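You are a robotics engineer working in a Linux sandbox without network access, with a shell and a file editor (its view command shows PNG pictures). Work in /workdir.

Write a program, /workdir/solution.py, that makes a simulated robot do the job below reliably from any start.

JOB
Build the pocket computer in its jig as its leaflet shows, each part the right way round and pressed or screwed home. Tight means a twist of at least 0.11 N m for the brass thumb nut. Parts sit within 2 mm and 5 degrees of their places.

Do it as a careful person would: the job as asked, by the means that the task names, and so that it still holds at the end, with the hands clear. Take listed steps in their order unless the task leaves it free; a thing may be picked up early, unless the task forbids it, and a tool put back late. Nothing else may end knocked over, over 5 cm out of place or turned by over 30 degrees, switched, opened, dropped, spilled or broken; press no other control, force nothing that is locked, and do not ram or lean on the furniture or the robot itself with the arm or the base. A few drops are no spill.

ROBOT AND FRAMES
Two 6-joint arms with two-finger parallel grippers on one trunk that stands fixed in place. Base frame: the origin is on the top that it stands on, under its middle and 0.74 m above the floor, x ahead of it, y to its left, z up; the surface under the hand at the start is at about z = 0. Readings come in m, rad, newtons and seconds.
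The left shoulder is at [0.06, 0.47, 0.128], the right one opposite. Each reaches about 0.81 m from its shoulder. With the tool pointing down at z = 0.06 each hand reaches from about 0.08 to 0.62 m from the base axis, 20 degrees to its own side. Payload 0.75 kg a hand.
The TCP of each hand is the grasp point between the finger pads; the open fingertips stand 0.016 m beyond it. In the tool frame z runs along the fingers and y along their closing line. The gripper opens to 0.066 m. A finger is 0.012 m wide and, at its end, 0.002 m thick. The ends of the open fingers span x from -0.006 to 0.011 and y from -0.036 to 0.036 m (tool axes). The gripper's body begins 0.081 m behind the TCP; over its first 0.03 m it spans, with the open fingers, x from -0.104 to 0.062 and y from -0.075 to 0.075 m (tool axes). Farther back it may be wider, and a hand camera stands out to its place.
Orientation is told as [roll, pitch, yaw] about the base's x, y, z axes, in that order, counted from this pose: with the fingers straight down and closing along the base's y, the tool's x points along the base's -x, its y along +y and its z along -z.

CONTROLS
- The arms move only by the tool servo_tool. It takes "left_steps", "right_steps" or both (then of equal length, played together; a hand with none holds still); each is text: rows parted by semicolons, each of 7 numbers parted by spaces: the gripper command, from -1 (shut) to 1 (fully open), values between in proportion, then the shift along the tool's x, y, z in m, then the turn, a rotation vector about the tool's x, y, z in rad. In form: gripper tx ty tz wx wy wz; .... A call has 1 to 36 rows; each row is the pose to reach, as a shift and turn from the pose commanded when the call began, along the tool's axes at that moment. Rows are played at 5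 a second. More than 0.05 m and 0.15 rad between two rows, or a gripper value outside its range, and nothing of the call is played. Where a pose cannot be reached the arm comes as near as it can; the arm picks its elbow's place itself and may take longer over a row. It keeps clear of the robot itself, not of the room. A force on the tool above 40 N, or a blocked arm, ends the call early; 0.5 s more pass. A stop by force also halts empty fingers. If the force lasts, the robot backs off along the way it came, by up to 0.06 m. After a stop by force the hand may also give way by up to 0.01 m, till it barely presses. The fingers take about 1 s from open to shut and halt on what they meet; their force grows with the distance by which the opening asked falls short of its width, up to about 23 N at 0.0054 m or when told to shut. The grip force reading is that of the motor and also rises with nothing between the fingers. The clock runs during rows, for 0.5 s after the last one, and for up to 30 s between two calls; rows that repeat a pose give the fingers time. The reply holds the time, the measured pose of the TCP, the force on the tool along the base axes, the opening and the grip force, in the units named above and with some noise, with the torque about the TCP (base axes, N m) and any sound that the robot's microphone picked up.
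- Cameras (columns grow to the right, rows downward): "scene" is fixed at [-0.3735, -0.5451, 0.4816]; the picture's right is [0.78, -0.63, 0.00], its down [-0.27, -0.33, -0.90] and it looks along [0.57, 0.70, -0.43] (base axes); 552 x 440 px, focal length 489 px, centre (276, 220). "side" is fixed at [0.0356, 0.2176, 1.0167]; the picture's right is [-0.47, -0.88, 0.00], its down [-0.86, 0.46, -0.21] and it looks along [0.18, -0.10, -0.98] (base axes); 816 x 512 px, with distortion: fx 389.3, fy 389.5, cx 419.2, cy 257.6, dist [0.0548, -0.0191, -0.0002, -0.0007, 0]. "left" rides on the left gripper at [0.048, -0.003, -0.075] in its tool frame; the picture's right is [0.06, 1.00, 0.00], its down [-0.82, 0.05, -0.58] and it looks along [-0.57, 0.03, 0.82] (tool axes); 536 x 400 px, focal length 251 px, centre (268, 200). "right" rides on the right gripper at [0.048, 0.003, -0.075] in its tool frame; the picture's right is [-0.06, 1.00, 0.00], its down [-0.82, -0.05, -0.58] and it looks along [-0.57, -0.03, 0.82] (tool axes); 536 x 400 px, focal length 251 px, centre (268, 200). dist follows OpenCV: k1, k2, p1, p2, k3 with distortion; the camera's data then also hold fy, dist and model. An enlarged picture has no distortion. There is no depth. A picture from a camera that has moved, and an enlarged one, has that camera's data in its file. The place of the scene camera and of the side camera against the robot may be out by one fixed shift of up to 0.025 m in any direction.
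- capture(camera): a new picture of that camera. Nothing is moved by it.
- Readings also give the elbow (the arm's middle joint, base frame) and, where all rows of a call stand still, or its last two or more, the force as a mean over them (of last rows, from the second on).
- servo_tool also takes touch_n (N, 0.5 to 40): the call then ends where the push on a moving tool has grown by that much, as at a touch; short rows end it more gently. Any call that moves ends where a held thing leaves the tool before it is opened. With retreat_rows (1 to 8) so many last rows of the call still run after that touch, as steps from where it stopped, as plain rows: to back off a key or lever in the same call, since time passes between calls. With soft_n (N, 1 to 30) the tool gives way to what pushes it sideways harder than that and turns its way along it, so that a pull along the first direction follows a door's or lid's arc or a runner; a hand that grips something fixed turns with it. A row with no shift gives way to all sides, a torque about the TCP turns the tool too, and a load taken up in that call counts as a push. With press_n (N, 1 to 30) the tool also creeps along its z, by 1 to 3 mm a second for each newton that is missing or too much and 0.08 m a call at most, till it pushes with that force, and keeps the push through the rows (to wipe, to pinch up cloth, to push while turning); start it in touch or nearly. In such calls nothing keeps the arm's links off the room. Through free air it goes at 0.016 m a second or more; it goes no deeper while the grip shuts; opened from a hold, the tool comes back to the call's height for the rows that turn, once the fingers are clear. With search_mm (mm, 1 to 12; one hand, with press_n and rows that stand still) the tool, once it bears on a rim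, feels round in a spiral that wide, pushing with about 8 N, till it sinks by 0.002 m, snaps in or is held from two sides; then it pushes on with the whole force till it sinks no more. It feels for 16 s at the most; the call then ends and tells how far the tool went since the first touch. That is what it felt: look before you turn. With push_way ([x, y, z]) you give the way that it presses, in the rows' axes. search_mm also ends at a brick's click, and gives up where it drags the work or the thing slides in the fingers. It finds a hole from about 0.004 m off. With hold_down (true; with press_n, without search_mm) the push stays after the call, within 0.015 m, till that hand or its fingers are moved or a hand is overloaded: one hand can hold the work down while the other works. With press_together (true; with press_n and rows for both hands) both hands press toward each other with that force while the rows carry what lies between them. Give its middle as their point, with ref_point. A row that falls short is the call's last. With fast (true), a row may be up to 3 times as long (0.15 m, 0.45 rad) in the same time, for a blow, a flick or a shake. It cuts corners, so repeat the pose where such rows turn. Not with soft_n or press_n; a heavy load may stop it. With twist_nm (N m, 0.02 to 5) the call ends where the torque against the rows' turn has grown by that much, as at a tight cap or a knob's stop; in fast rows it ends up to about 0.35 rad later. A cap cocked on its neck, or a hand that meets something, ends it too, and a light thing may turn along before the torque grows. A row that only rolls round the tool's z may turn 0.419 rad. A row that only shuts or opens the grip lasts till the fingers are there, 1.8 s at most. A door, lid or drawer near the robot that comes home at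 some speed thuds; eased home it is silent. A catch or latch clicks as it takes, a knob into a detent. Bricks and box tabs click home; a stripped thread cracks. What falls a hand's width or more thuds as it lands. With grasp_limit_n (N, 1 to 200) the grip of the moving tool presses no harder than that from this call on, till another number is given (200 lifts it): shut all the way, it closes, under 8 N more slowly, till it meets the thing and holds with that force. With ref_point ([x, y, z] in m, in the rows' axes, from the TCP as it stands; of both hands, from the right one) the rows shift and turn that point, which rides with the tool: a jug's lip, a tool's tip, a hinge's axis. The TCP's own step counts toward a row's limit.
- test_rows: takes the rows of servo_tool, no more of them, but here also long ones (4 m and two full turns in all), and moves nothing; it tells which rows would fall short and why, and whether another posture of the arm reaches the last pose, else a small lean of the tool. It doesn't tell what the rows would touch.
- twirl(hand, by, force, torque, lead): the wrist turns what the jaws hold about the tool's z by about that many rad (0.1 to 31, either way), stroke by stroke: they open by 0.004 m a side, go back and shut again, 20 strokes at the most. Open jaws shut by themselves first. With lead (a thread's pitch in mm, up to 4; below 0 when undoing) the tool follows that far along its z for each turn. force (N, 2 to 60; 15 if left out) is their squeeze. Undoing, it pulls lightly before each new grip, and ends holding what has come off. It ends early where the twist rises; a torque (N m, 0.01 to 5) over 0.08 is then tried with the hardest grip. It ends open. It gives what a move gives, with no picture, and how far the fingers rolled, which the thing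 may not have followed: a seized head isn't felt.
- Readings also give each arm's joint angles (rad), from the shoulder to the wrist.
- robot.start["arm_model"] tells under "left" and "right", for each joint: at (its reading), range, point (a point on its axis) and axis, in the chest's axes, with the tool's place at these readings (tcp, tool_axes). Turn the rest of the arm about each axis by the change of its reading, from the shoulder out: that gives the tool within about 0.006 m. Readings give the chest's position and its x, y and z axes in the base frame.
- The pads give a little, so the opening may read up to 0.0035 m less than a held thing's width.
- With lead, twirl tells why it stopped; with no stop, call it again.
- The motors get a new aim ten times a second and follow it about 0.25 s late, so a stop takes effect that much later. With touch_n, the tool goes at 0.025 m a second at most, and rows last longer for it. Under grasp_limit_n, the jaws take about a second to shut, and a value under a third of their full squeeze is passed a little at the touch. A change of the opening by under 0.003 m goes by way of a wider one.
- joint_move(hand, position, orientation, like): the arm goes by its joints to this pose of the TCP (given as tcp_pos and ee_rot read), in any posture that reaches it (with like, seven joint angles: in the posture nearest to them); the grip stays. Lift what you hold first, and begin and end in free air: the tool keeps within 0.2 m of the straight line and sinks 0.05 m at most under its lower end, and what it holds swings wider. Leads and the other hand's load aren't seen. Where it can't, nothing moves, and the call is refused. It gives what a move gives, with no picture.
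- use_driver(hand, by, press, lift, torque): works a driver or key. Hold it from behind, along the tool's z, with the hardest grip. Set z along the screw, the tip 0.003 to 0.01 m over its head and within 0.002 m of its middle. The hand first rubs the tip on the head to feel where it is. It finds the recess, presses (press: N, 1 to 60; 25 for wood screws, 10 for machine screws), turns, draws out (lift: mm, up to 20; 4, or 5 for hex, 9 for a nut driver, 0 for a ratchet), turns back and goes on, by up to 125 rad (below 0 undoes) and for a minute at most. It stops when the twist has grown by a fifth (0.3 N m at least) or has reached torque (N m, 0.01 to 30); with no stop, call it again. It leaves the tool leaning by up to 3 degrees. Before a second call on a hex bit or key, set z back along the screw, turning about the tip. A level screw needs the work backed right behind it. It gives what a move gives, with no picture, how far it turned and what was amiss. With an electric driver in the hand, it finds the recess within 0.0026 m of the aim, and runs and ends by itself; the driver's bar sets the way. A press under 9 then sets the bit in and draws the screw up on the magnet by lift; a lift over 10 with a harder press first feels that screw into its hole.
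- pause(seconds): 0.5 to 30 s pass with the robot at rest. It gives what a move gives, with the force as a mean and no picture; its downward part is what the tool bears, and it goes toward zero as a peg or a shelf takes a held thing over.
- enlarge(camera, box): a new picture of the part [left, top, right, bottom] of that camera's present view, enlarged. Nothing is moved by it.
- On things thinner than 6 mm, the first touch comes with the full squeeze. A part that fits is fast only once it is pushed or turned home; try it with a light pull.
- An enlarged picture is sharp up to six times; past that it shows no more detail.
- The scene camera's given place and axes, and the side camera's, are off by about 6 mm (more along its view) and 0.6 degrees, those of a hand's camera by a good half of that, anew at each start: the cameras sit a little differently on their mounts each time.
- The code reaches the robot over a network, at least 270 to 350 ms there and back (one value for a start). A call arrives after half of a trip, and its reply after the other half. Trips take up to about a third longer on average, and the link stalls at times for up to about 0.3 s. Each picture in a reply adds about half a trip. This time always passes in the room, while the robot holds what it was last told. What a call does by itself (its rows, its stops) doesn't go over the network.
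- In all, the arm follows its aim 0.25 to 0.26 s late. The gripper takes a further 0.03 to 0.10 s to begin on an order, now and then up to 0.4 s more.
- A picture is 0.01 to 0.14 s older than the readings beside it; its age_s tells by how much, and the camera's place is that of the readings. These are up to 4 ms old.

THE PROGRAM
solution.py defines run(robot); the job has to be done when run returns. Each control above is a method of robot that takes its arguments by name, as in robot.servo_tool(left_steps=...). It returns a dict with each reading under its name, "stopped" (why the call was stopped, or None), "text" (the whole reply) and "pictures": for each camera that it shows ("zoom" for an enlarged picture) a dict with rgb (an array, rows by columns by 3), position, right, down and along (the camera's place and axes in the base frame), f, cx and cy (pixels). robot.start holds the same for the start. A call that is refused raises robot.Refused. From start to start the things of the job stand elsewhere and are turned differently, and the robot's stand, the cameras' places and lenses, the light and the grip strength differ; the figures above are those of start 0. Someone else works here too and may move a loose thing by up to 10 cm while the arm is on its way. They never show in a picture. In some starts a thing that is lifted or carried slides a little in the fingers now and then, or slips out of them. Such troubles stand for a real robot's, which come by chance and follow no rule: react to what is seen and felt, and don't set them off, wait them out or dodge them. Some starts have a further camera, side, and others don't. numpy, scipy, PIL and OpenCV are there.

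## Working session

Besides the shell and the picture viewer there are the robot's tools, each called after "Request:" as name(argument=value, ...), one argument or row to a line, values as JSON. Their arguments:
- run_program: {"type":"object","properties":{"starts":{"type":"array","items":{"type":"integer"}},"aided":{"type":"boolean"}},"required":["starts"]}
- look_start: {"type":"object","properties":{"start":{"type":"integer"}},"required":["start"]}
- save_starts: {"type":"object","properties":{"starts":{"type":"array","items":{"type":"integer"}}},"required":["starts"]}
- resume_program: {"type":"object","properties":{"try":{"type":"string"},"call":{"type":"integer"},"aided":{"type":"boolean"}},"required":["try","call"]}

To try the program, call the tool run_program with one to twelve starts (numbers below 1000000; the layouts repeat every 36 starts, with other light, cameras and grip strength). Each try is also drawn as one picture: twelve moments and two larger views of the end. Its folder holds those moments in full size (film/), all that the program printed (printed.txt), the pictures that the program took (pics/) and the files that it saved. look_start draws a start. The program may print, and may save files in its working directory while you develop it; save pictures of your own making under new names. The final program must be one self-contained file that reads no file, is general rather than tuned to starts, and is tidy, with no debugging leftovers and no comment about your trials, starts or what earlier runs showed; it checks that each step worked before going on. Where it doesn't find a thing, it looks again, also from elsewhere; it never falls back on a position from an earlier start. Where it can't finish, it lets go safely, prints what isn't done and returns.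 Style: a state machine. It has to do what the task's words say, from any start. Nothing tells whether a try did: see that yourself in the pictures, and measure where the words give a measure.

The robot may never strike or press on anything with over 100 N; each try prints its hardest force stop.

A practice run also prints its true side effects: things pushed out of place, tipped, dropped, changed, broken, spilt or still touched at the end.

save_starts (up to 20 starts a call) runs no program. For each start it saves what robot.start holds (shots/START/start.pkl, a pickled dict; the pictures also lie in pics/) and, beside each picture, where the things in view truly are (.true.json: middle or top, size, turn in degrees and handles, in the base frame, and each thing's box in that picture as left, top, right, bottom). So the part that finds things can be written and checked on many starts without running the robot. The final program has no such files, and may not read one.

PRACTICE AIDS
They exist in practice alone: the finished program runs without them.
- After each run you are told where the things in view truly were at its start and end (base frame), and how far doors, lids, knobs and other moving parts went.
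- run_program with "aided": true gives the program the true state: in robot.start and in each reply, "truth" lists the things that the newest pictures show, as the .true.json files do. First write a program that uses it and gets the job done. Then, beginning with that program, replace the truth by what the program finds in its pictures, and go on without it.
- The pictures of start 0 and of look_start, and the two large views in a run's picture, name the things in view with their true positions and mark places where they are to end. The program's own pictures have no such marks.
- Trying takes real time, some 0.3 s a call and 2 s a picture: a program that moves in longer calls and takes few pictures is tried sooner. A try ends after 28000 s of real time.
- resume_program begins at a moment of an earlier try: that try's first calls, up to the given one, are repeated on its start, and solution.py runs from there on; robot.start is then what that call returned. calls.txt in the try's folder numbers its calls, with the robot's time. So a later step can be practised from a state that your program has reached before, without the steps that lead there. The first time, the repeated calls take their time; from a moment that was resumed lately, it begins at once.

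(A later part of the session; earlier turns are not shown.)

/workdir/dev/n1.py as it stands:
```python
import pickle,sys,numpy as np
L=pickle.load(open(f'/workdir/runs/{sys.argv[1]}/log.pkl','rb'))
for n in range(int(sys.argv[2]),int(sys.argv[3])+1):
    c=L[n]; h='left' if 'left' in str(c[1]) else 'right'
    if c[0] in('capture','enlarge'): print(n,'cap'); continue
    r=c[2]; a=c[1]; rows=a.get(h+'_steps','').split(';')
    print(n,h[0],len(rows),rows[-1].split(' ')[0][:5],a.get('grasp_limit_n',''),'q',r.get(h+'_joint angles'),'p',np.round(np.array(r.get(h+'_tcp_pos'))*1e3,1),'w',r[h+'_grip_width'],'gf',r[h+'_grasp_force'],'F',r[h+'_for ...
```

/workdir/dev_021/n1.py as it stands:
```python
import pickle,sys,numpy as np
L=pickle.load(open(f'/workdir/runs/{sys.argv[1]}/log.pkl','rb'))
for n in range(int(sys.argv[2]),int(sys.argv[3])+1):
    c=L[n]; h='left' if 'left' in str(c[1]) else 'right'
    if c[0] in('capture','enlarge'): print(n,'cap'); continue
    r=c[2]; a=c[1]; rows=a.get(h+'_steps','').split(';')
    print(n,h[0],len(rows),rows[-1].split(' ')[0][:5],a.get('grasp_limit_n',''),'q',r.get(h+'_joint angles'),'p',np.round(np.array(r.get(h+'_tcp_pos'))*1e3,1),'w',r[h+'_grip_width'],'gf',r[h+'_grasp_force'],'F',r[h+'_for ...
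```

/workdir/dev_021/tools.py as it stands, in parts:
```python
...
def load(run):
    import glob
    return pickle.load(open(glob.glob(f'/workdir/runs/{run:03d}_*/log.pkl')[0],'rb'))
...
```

View /tmp/m.png

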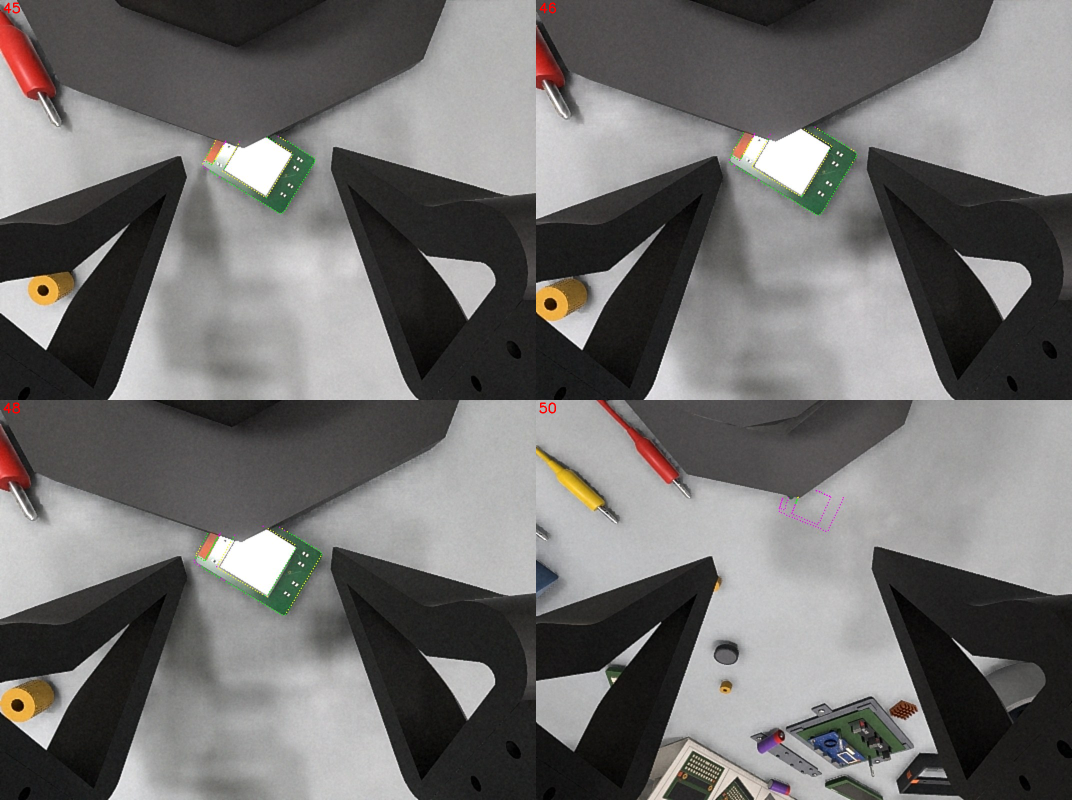

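```bash
cd /workdir && python dev/n1.py 023_start34 680 699 | cut -c1-200; python - <<'E'
import pickle
L=pickle.load(open('/workdir/runs/023_start34/log.pkl','rb'))
for i in (679,682,683,684,685,686,687,688,689,690,696,697,699,701,703,712,760):
    T=L[i][2].get('truth')
    if T:
        T=T.get('things',T) if isinstance(T,dict) else T
        print(i,[(t['name'][-5:],t['centre'],t['yaw'],t['tilt']) for t in T if 'nut' in t['name'] or 'frame' in t['name']])
E
```

```text
680 l 4 -0.24  q [1.185, 0.588, 0.0, 1.306, -0.028, 1.26, 2.688] p [252.2  10.8  49.5] w 0.0255 gf 0.0 F [-2.0, 5.3, -0.5] 
681 l 4 -0.24  q [1.185, 0.588, 0.0, 1.306, -0.024, 1.255, 2.688] p [252.1   8.9  49.7] w 0.0255 gf 0.1 F [-1.6, 2.0, -2.1] 
682 l 2 -1.00 200 q [1.185, 0.588, 0.0, 1.304, -0.026, 1.257, 2.688] p [252.5   9.2  49.8] w 0.0132 gf 24.3 F [-3.4, 6.3, -0.7] 
683 l 35 -1.00  q [1.185, 0.595, 0.0, 1.258, -0.028, 1.244, 0.651] p [258.5  -4.6  60.4] w 0.0 gf 17.6 F [-0.9, 3.2, -1.6] stopped in row 15 (left hand): the held thing left the tool;
684 l 2 -0.24  q [1.185, 0.595, 0.0, 1.258, -0.03, 1.244, 0.651] p [259.1  -4.6  60.6] w 0.0249 gf 0.0 F [0.6, 0.5, -0.6] 
685 l 2 -0.24  q [1.185, 0.595, 0.0, 1.258, -0.03, 1.244, 0.651] p [259.1  -4.6  60.6] w 0.0249 gf 0.1 F [-0.4, -0.3, -0.1] 
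686 l 3 -0.24  q [1.185, 0.593, 0.0, 1.241, -0.03, 1.285, 0.651] p [257.6  -1.5  65.3] w 0.0249 gf 0.0 F [1.0, -0.1, -4.8] 
687 l 1   q [1.185, 0.593, 0.0, 1.239, -0.033, 1.286, 0.651] p [258.3  -1.3  66.2] w 0.0249 gf 0.1 F [-0.5, 1.2, -0.7] 
688 l 4 -0.24  q [1.189, 0.586, 0.0, 1.272, -0.028, 1.292, 0.653] p [252.    6.8  59.9] w 0.0249 gf 0.1 F [2.0, -3.7, -0.1] 
689 l 4 -0.24  q [1.189, 0.59, 0.0, 1.276, -0.026, 1.276, 0.651] p [252.5   5.1  56.9] w 0.0246 gf 0.0 F [0.5, -1.5, 7.2] 
690 l 4 -0.24  q [1.189, 0.595, 0.0, 1.267, -0.026, 1.283, 0.651] p [253.1   4.3  57.1] w 0.0244 gf 0.0 F [-1.1, 1.2, 5.9] 
691 l 4 -0.24  q [1.187, 0.59, 0.0, 1.276, -0.024, 1.272, 0.651] p [253.1   4.4  57.1] w 0.0246 gf 0.0 F [-1.4, 1.6, 5.5] 
692 l 4 -0.24  q [1.187, 0.595, 0.0, 1.267, -0.024, 1.283, 0.651] p [253.2   4.4  57.1] w 0.0246 gf 0.1 F [-0.9, 4.6, 5.9] 
693 l 4 -0.24  q [1.187, 0.592, 0.0, 1.276, -0.023, 1.272, 0.651] p [253.1   4.4  57. ] w 0.0246 gf 0.1 F [-1.3, 2.6, 7.5] 
694 l 4 -0.24  q [1.185, 0.593, 0.0, 1.271, -0.019, 1.278, 0.651] p [253.3   4.5  57. ] w 0.0249 gf 0.1 F [-1.4, 5.7, 5.4] 
695 l 4 -0.24  q [1.185, 0.592, 0.0, 1.276, -0.017, 1.272, 0.651] p [253.2   4.4  56.9] w 0.0244 gf 0.0 F [-0.3, 0.1, 9.3] 
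696 l 4 -0.24  q [1.189, 0.592, 0.0, 1.274, -0.028, 1.276, 0.658] p [253.1   4.5  57.1] w 0.0249 gf 0.0 F [-0.1, -0.2, 10.3] 
697 l 4 -0.24  q [1.187, 0.595, 0.0, 1.269, -0.023, 1.281, 0.658] p [253.2   4.4  57. ] w 0.0246 gf 0.1 F [0.4, -0.1, 11.1] 
698 r 1   q [0.421, -0.464, 0.0, 2.112, 0.002, 1.501, 0.452] p [ 257.8 -381.   199.8] w 0.0661 gf 0.0 F [-0.8, 0.6, -0.7] 
699 l 2 -0.04  q [1.183, 0.595, 0.0, 1.269, -0.024, 1.285, 0.658] p [254.7   5.8  56.9] w 0.0314 gf 0.0 F [0.1, 0.9, 9.9] 
679 [('frame', [0.249, 0.054, 0.022], -86.0, 2), ('b nut', [0.245, 0.116, 0.039], 89.0, 2), ('b nut', [0.252, 0.006, 0.039], 161.0, 2)]
682 [('frame', [0.249, 0.053, 0.022], -86.0, 2), ('b nut', [0.244, 0.116, 0.039], 89.0, 2), ('b nut', [0.252, 0.006, 0.039], 161.0, 2)]
683 [('frame', [0.244, 0.051, 0.027], -90.0, 5), ('b nut', [0.244, 0.115, 0.038], 85.0, 5), ('b nut', [0.244, 0.006, 0.048], 137.0, 5)]
684 [('frame', [0.244, 0.05, 0.022], -90.0, 1), ('b nut', [0.245, 0.112, 0.039], 84.0, 1), ('b nut', [0.244, 0.002, 0.039], 136.0, 1)]
685 [('frame', [0.244, 0.05, 0.022], -90.0, 1), ('b nut', [0.245, 0.112, 0.039], 84.0, 1), ('b nut', [0.244, 0.002, 0.039], 136.0, 1)]
686 [('frame', [0.244, 0.05, 0.022], -90.0, 1), ('b nut', [0.245, 0.112, 0.039], 84.0, 1), ('b nut', [0.244, 0.002, 0.039], 136.0, 1)]
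687 [('frame', [0.244, 0.05, 0.022], -90.0, 1), ('b nut', [0.245, 0.112, 0.039], 84.0, 1), ('b nut', [0.244, 0.002, 0.039], 136.0, 1)]
688 [('frame', [0.244, 0.05, 0.022], -90.0, 1), ('b nut', [0.245, 0.112, 0.039], 84.0, 1), ('b nut', [0.244, 0.002, 0.039], 136.0, 1)]
689 [('frame', [0.244, 0.05, 0.022], -90.0, 1), ('b nut', [0.245, 0.112, 0.039], 84.0, 1), ('b nut', [0.244, 0.002, 0.039], 136.0, 1)]
690 [('frame', [0.244, 0.05, 0.022], -90.0, 1), ('b nut', [0.245, 0.112, 0.039], 84.0, 1), ('b nut', [0.244, 0.002, 0.039], 136.0, 1)]
696 [('frame', [0.244, 0.049, 0.022], -90.0, 1), ('b nut', [0.245, 0.112, 0.039], 84.0, 1), ('b nut', [0.245, 0.002, 0.039], 137.0, 1)]
697 [('frame', [0.244, 0.049, 0.022], -90.0, 1), ('b nut', [0.245, 0.112, 0.039], 84.0, 1), ('b nut', [0.245, 0.002, 0.039], 137.0, 1)]
699 [('frame', [0.244, 0.049, 0.022], -90.0, 1), ('b nut', [0.245, 0.112, 0.039], 85.0, 1), ('b nut', [0.245, 0.002, 0.039], 137.0, 1)]
701 [('frame', [0.244, 0.049, 0.022], -90.0, 1), ('b nut', [0.245, 0.112, 0.039], 85.0, 1), ('b nut', [0.245, 0.002, 0.039], 137.0, 1)]
703 [('frame', [0.244, 0.049, 0.022], -90.0, 1), ('b nut', [0.245, 0.112, 0.039], 85.0, 1), ('b nut', [0.245, 0.002, 0.039], 137.0, 1)]
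712 [('frame', [0.244, 0.049, 0.022], -90.0, 1), ('b nut', [0.245, 0.112, 0.039], 85.0, 1), ('b nut', [0.245, 0.002, 0.039], 137.0, 1)]
760 [('frame', [0.245, 0.05, 0.02], -90.0, 0), ('b nut', [0.245, 0.112, 0.037], 85.0, 0), ('b nut', [0.245, 0.002, 0.037], 136.0, 0)]
```

```bash
cd /workdir; ls; ls dev; cat dev/sol_log.py; cat dev/handling.py
```

```text
__pycache__
build.py
built.py
dev
dev_018
dev_021
ds
mont.py
ovm.py
pics
runs
shots
show.sh
solution.py
start0
tab.py
__pycache__
arm.py
b1.py
b2.py
b3.py
b4.py
ba.py
base.py
bench.py
d0.py
d1.py
d2.py
d3.py
d4.py
d5.py
d6.py
d7.py
d8.py
d9.py
ds.py
e1.py
e2.py
e3.py
e4.py
ed.py
finder.py
g1.py
geom.py
handling.py
harness.py
job.py
kin.py
l1.py
l2.py
l3.py
l4.py
l5.py
lg.py
m1.py
m2.py
models.py
n1.py
n2.py
n3.py
n4.py
n5.py
old
parts.py
planner.py
plot.py
pm.py
rec.py
s1.py
s2.py
s3.py
s4.py
s5.py
s6.py
seeing.py
sol_log.py
sol_screwexp.py
solids.py
t1.py
t2.py
t3.py
t4.py
tools.py
tr.py
vision.py
z1.py
z10.py
z2.py
z3.py
z4.py
z5.py
z6.py
z7.py
z8.py
z9.py
import sys; sys.path.insert(0,'/workdir/dev')
from harness import *
class X(Job):
    def watch_work(self):
        r=super().watch_work(); truth(self.part.name); return r
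    def follow_through(self):
        self.arm.look(); truth(self.part.name); r=super().follow_through(); note('through',self.arm,(inv(self.arm.tool())@self.seat_of(self.part))[:2,3]/MM); self.arm.look(); truth(self.part.name); return r
    def inspect(self):
        try: super().inspect()
        finally: truth(self.part.name)
    def on_recover(self):
        if self.part: truth(self.part.name)
        return super().on_recover()
def run(robot): play(robot,X)
from planner import *

# ---------------------------------------------------------------------------- taking and placing

AIMS = np.array([(0, 0), (0, 0), (0, 1), (0, -1), (1, 0), (-1, 0), (0, 0), (1, 1.5), (-1, -1.5), (-1, 1.5), (1, -1.5)]) * MM
PRESS_FORCES = (7, 10, 14, 18, 23, 28)
STROKE = 2.7            # the wrist runs a nut down from minus this angle to plus this angle
LIGHT_STROKES, HARD_STROKES = 8, 5
DEEP_IN_PADS = 0.003    # where along the tool's x a nut is gripped hard, so that it cannot roll out
LIGHT_GRIP, HARDEST_GRIP = 5, 200       # N
SEATED_TWIST = 0.08     # N m; it tells that a nut is down, before the fingers begin to slip


class Handler(Planner):
    """Handles one part at a time, as its planned move says."""

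    def __init__(self, robot):
        super().__init__(robot)
        self.part, self.move, self.arm = None, None, self.arms[0]
        self.in_hand, self.as_gripped = None, None      # the held part's pose in the tool's frame, now and at first
        self.jig_surveyed, self.jig_rehearsed = None, None
        self.level, self.askew = None, False            # the height at which the part lies; whether it tipped in the grip
        self.doubts = []

    # -- short moves

    def go(self, tool, pace=1.0):
        """Moves the tool along a short, straight way."""
        arm = self.arm
        arm.commanded()
        way = pose_step(inv(arm.tool()) @ tool)
        if norm(way[:3]) < 0.008 and norm(way[3:]) < 5 * DEG:
            waypoints = [arm.trim(tool)]
        else:
            count = 1 + int(norm(way[:3]) / 0.025)
            waypoints = [arm.reach(arm.tool() @ step_pose(way * (k + 1) / count)) for k in range(count)]
        if any(posture is None for posture in waypoints):
            raise Blocked(f"a place is out of the {arm.hand} arm's reach")
        arm.glide(waypoints, pace)

    def rise(self, height):
        """Lifts the fingertips to a height."""
        missing = height - self.arm.tip()[2]
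        if missing > 0.003:
            self.go(raised(self.arm.tool(), missing))

    def withdraw(self):
        """Takes the loosened fingers up and out of the work, and opens them."""
        self.rise(self.arm.tip()[2] + 0.012)
        self.arm.ask_opening(OPEN)
        self.rise(max(CARRY_HEIGHT + 0.01, self.arm.tip()[2] + 0.005))

    def bear_down(self, tool, force):
        """Pushes down, keeping to the plumb line through a pose. Gives how far the fingertips sank."""
        arm = self.arm
        before = arm.tip()[2]
        arm.push(arm.trim(raised(tool, before - apply(tool, FINGERTIP)[2])), force)
        note("push", force, offset(tool, arm.tool()), arm)
        return before - arm.tip()[2]

    def lower(self, tool):
        """Lets the hand down towards a pose in short steps, until something stops it or a catch snaps."""
        stalls = 0
        for _ in range(16):
            stalls = stalls + 1 if self.bear_down(tool, 4 + 3 * stalls) < 0.7 * MM else 0
            if stalls == 2 or self.arm.clicked or self.arm.tip()[2] < apply(tool, FINGERTIP)[2] - 0.006:
                break

    # -- taking

    def follow(self, shift_mm, turn_deg):
        """Looks at the loose part, which must be near where it was last seen."""
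        part, view = self.part, self.arm.look()
        doubt = part.doubt + camera_doubt(inv(view.place) @ part.place, shift_mm, turn_deg)
        if self.level is not None:
            scale = np.array([1, 1, min(1.0, 0.4 * MM / math.sqrt(doubt[2, 2])), 1, 1, 1])
            part.place, doubt = raised(part.place, self.level - part.place[2, 3]), doubt * np.outer(scale, scale)
        found = self.examine(view, part, part.place, doubt)
        note("follow", part.name, found, offset(part.place, view.place @ found.place), view, part)
        if found.score < 0.52 or found.facing < -0.3:
            raise Setback(f"the {part.name} is not where it was")
        self.adopt(view, part, found)

    def approach(self):
        """Brings the open fingers round the part, looking at it again on the way."""
        arm, part, hold = self.arm, self.part, self.move.hold
        part.place, part.doubt, arm.clicked = self.move.source, part.play, False
        self.level, self.askew = self.resting_level(part), False
        grounded = hold.grounded and self.level == 0
        arm.ask_opening(OPEN)
        self.travel(arm, arm.reach(raised(part.place @ hold.tool, CARRY_HEIGHT + 0.005 - part.place[2, 3] / 2)))
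        self.follow(1, 0.2)
        arm.ask_opening(hold.opening)
        self.go(raised(part.place @ hold.tool, part.shape.high[2] + 0.006))
        self.follow(0.5, 0.2)
        for attempt in range(4):
            self.go(raised(part.place @ hold.tool, 0.003 * grounded), 1.0 if attempt else 0.5)
            if grounded:
                self.feel_bench()
            self.follow((0.3, 0.3, 0.1), 0.1)
            miss = offset(part.place @ hold.tool, arm.tool())
            note("take miss", miss)
            if (abs(miss) < (1.3 + 20 * part.pattern.radius, 2, 1.2, 2, 2, 2.5)).all():
                break

    def feel_bench(self):
        """Sets the fingertips on the bench, which tells the part's height better than a picture does."""
        arm, part = self.arm, self.part
        tool = part.place @ self.move.hold.tool
        self.lower(tool)
        arm.relax()
        error = arm.tip()[2] - apply(tool, FINGERTIP)[2]
        note("felt", error / MM, arm.tip()[2] / MM)
        if abs(error) > 0.0045:
            raise Setback(f"the fingers did not come down beside the {part.name}")
        self.level, part.doubt = part.place[2, 3] + error, spread((1.5, 1.5, 0.1), (0.3, 0.3, 1))

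    def grip(self):
        arm, part = self.arm, self.part
        before = inv(arm.tool()) @ part.place
        arm.squeeze(HARDEST_GRIP)
        note("closed", arm.opening / MM)
        if not self.holding():
            raise Setback(f"the fingers did not close on the {part.name}")
        view, tilt = self.look_at_load(before), self.wobble()
        found = self.examine(view, part, arm.tool() @ before, spread((1.2, 1.2, 0.4), (tilt, tilt, 2)))
        note("gripped", part.name, found, offset(arm.tool() @ before, view.place @ found.place), view, part)
        self.in_hand = self.as_gripped = arm.mount() @ found.place if found.score > 0.5 else before
        part.place = None

    def holding(self):
        return -0.004 < self.arm.opening - self.move.hold.width < 0.0015

    def wobble(self):
        """By how many degrees the part may tilt in the fingers; on a small one that cannot be seen."""
        return 0.5 if self.part.small else 2.0

    def look_at_load(self, in_hand):
        """A picture of the held part. A small one gets a close-up, in which its size tells its distance."""
        view = self.arm.look()
        if self.part.small:
            self.arm.enlarge(view, apply(in_hand, self.part.shape.corners))
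        return view

    def held_place(self):
        return self.arm.tool() @ self.in_hand

    def watch_load(self):
        """Looks how the part sits in the fingers, where it may have slid. Gives the picture."""
        arm, part = self.arm, self.part
        if not self.holding():
            raise Setback(f"the {part.name} slipped out of the fingers")
        view, tilt = self.look_at_load(self.in_hand), self.wobble()
        prior, pivot = arm.tool() @ self.as_gripped, pose(None, -FINGERTIP) @ self.as_gripped
        found, moved = (self.examine(view, part, prior, camera_doubt(pivot, *doubt))
                        for doubt in (((1.0, 0.3, 1.0), (tilt, tilt, 0.5)), (2.5, 2.5 * tilt)))
        note("held", part.name, moved, found, offset(prior, view.place @ found.place), view, part)
        if moved.support > found.support + 0.15 and moved.score > 0.5:
            note("MOVED", offset(prior, view.place @ moved.place))
            self.in_hand = self.as_gripped = arm.mount() @ moved.place
        elif found.score > 0.45:
            self.in_hand = arm.mount() @ found.place
        self.askew |= max(found.score, moved.score) < 0.45 or (self.move.hold.tool @ self.in_hand)[2, 2] < math.cos(7 * DEG)
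        return view

    def draw_out(self):
        """Slides the held part out from under the foot plate of an arm, if it lies so near."""
        outline = apply(self.held_place(), self.part.shape.corners)[:, :2].astype(np.float32)
        for arm in self.arms:
            foot = arm.chain.points[0, :2]
            missing = 0.125 + cv2.pointPolygonTest(cv2.convexHull(outline), foot.tolist(), True)
            if missing > 0.003:
                away = outline.mean(0) - foot
                self.go(flat_pose(*away * missing / norm(away), 0.001) @ self.arm.tool(), 0.3)

    def carry(self, place):
        """Lifts the part and takes it over a place."""
        arm = self.arm
        if self.held_place()[2, 3] < 0.01:
            self.draw_out()
        self.rise(arm.tip()[2] + CARRY_HEIGHT - self.held_place()[2, 3])
        self.watch_load()
        height = CARRY_HEIGHT + 0.4 * self.part.pattern.radius * self.askew
        self.rise(arm.tip()[2] + height - self.held_place()[2, 3])
        goal = arm.reach(raised(place, height - place[2, 3]) @ inv(self.in_hand))
        self.travel(arm, goal, apply(self.in_hand, self.part.shape.corners))

    def let_go(self):
        self.arm.relax()
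        self.part.place, self.in_hand = self.held_place(), None
        self.arm.set_opening(self.move.hold.opening - 0.003)
        self.withdraw()

    def set_down(self, spot):
        self.carry(spot)
        self.watch_load()
        self.go(raised(spot, 0.006) @ inv(self.in_hand), 0.5)
        self.lower(spot @ inv(self.in_hand))
        self.let_go()

    # -- building in

    def rehearse(self):
        """Looks at the seat with an empty hand, from the posture in which the part will hide much of it."""
        arm, part = self.arm, self.part
        seat = self.seat_of(part)
        arm.ask_opening(OPEN)
        self.travel(arm, arm.reach(raised(seat @ self.move.hold.tool, CARRY_HEIGHT + 0.005 - seat[2, 3] / 2)))
        view = arm.look()
        loose = [(part.shape, part.place)]
        self.jig_rehearsed = self.sight_assembly(view, self.jig_surveyed, 1.2, 0.4, loose)
        if self.jig_rehearsed is None:
            raise Setback("the work does not look as it should")
        self.jig.place = self.jig_rehearsed
        self.sight_base(view, self.jig.place, part.base)

    def watch_work(self):
        """Looks at the held part and the work together. Gives the part's pose as seen from its seat."""
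        view = self.watch_load()
        if self.askew and not (self.part.fastening == THREAD and self.entered(self.held_place())):
            raise Setback(f"the {self.part.name} has tipped in the fingers")
        seen = self.sight_assembly(view, self.jig_rehearsed, 0.4, 0.15, [(self.part.shape, self.held_place())])
        self.jig.place = self.jig_rehearsed if seen is None else seen
        note("misfit", offset(self.seat_of(self.part), self.held_place()))
        return inv(self.seat_of(self.part)) @ self.held_place()

    def over_seat(self, aim, height=0.0):
        return self.seat_of(self.part) @ flat_pose(*aim, height) @ inv(self.in_hand)

    def entered(self, place):
        """Whether the part, at a place, has found its way into its seat."""
        part = self.part
        misfit = inv(self.seat_of(part)) @ place
        twist = abs((yaw_of(misfit) + part.period / 2) % part.period - part.period / 2)
        level = part.fastening == THREAD or (misfit[0, 0] if part.spin == 3 else misfit[2, 2]) > math.cos(5 * DEG)
        return norm(misfit[:2, 3]) < 0.003 and misfit[2, 3] < part.entry and (twist < 3 * DEG or part.spin == 5) and level

    def bring(self):
        """Carries the part to just over its seat."""
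        part = self.part
        self.carry(self.seat_of(part) @ flat_pose(0, part.aside))
        self.watch_work()
        self.go(self.over_seat((0, part.aside), part.rim + 0.004))
        self.watch_work()

    def align(self, aim):
        """Brings the part over a point near its seat, as well as the soft joints let it."""
        part = self.part
        for attempt in range(7):
            misfit = inv(self.seat_of(part)) @ self.held_place()
            over = misfit[2, 3] - part.rim
            self.go(self.over_seat(aim, part.rim + (over if 0.002 < over < 0.0045 else 0.003)))
            astray = apply(self.watch_work(), part.shape.corners) - part.shape.corners
            if norm(astray[:, :2] - aim, axis=1).max() < (0.7 + 0.08 * attempt) * MM + 0.003 * part.pattern.radius:
                break

    def press(self, tool, most):
        """Bears down harder and harder, until a catch snaps."""
        for force in PRESS_FORCES:
            for _ in range(3):
                if self.arm.clicked or force > most:
                    return
                if self.bear_down(tool, force) < 0.7 * MM:
                    break

    def seat(self, aim):
        """Lowers the part and presses it if it has a catch. False if it is not down in its seat."""
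        arm, part = self.arm, self.part
        self.lower(self.over_seat(aim))
        if arm.clicked:
            return True
        misfit = self.watch_work()
        if part.fastening != SNAP:
            return self.entered(self.held_place())
        if misfit[2, 3] >= part.entry:
            return False
        self.press(self.over_seat(aim), part.force)
        return arm.clicked or (self.watch_work()[2, 3] < 0.0008 and self.entered(self.held_place()))

    def insert(self):
        """Puts the held part into its seat; where it lands on the rim, it is lifted and aimed anew."""
        if not self.entered(self.held_place()):
            self.bring()
        elif self.seat(AIMS[0]):
            return
        drift = np.zeros(2)     # of the hand on its way down
        for aim in AIMS:
            self.align(aim - drift)
            if self.seat(aim - drift):
                return
            landed = (inv(self.seat_of(self.part)) @ self.held_place())[:2, 3]
            drift = np.clip(drift + 0.6 * (landed - aim), -0.002, 0.002)
            note("PECK failed", aim / MM, drift / MM)
            self.rise(self.arm.tip()[2] + 0.004)
        raise Setback(f"the {self.part.name} does not go into its seat")

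    def hover(self, over):
        """Brings the hand to a pose in the jig's frame, looking at the work on the way."""
        self.travel(self.arm, self.arm.reach(raised(self.jig.place @ over, 0.037)))
        for _ in range(6):
            self.resight(1.0, 0.3)
            miss = offset(self.jig.place @ over, self.arm.tool())
            note("hover miss", miss)
            if norm(miss[:2]) < 1.2 and abs(miss[2]) < 4:
                break
            self.go(self.jig.place @ over)

    def press_home(self, part):
        """Presses on a part in its seat with the fingertips. False if no catch was heard to shut."""
        _, self.arm, hold = min(((self.reach_cost(arm, hold, self.seat_of(part)) + 0.5 * (arm is not self.arm), arm, hold)
                                 for arm in self.arms for hold in part.presses), key=lambda option: option[0])
        arm = self.arm
        arm.ask_opening(hold.width)
        self.hover(raised(part.home() @ hold.tool, 0.008))
        tool, arm.clicked = self.seat_of(part) @ hold.tool, False
        self.lower(tool)
        self.press(tool, part.force + 4)
        arm.relax()
        self.withdraw()
        return arm.clicked

    def resight(self, shift_mm, turn_deg):
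        """Looks at the work, with the part that was let go in its seat. Gives the picture."""
        view = self.arm.look()
        load = [(self.part.shape, self.seat_of(self.part))]
        seen = self.sight_assembly(view, self.jig.place, shift_mm, turn_deg, load)
        self.jig.place = self.jig.place if seen is None else seen
        return view

    def inspect(self):
        """Looks at the part that was let go, and counts it as built in if it sits in its seat."""
        part, view = self.part, self.resight(1.0, 0.3)
        seat = self.seat_of(part)
        found = self.examine(view, part, seat, spread((1.5, 1.5, 1), (self.wobble(), self.wobble(), 2)))
        miss = offset(seat, view.place @ found.place)
        note("INSPECT", part.name, found, miss, self.open_catches(), view, part)
        down = miss[2] < (1.2 if part.fastening == THREAD else 2.2)
        if found.score > 0.5 and found.facing > -0.3 and down and norm(miss[:2]) < 1.8 and norm(miss[3:]) < 4:
            part.built_in = part.home() @ flat_pose(*miss[:2] * MM, 0, miss[5] * DEG)
        elif part.fastening == SNAP and self.open_catches() <= 0:
            part.built_in = part.home()
        else:
            raise Setback(f"the {part.name} does not sit in its seat")
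        part.place = None
        self.rebuild()

    def open_catches(self):
        """How many catches should have been heard to shut during this step, and were not."""
        return (self.part.fastening == SNAP) - sum(arm.catches for arm in self.arms)

    # -- thumb nuts

    def straddle_nut(self, tolerance, pivot=0.0):
        """Sets the fingers upright round the nut, with their tips clear of the frame."""
        arm, seat = self.arm, self.seat_of(self.part)
        arm.commanded()
        for attempt in range(10):
            tool = upright(*seat[:2, 3], seat[2, 3] + 0.0042 + FINGERTIP[2], yaw_of(arm.tool()) - math.pi)
            tool = tool @ flat_pose(-pivot, 0)
            miss = apply(arm.tool(), FINGERTIP * UP) - apply(tool, FINGERTIP * UP)
            note("straddle", miss / MM)
            if max(norm(miss[:2]), abs(miss[2]) / 1.5) < tolerance + 0.12 * MM * attempt:
                return
            if norm(miss[:2]) > 0.0035 + DEEP_IN_PADS / 2:
                self.rise(seat[2, 3] + 0.015)
                tool = raised(tool, 0.011)
            self.go(tool)
        raise Setback("the fingers cannot be set round the nut")

    def loosen_fingers(self):
        if self.arm.command is not None:
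            self.arm.relax()
        self.arm.set_opening(self.move.hold.opening)

    def regrip(self, force, pivot):
        """Lets go of the nut, turns the wrist back and grips it again."""
        self.loosen_fingers()
        self.straddle_nut(1.6 * MM)
        self.arm.roll(-STROKE)
        self.resight(0.7, 0.2)
        self.straddle_nut(0.8 * MM, pivot)
        self.arm.squeeze(force)
        if not self.holding():
            raise Setback("the fingers did not close on the nut")

    def run_down(self):
        """Turns the nut with a light grip, which slips harmlessly once the nut is down."""
        for _ in range(LIGHT_STROKES):
            self.regrip(LIGHT_GRIP, 0.0)
            try:
                self.arm.roll(STROKE)
            except Setback as stop:
                note("stroke stopped", False, self.arm.clockwise * self.arm.posture[5], self.arm, stop)
                self.arm.set_opening(self.move.hold.opening)
            note("stroke", False, self.arm)

    def wrench(self):
        """Turns the nut a little with the hardest grip. True if its twist was felt and then overcome.

        The stroke is short, because hard fingers that slip for long roll off the nut and drag the work."""
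        arm = self.arm
        self.regrip(HARDEST_GRIP, DEEP_IN_PADS)
        try:
            arm.swivel(1.0, DEEP_IN_PADS, twist_nm=SEATED_TWIST)
        except Setback as stop:
            note("stroke stopped", True, arm.clockwise * arm.posture[5], arm, stop)
            felt = "torque" in str(stop) and self.holding() and self.follow_through()
            arm.set_opening(self.move.hold.opening)
            return felt
        note("stroke", True, arm)
        return False

    def follow_through(self):
        """Turns on to the full twist that the fingers can give. False if they lose the nut."""
        try:
            self.arm.swivel(0.55, DEEP_IN_PADS)
        except Setback:
            return False
        return self.holding()

    def tighten(self):
        """Gives the nut the full twist twice. False if it is not felt to resist."""
        felt = 0
        for _ in range(HARD_STROKES):
            felt += self.wrench()
            if felt == 2:
                break
        return felt == 2

    def screw(self):
        part = self.part
        part.place = self.seat_of(part)
        self.arm.ask_opening(self.move.hold.opening)
        self.hover(raised(part.home() @ self.move.hold.tool, 0.02))
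        for _ in range(2):
            self.run_down()
            if self.tighten():
                break
        else:
            self.doubts.append(f"a {part.name} slips in the fingers before it is felt to be tight")
        self.loosen_fingers()
        self.withdraw()
```

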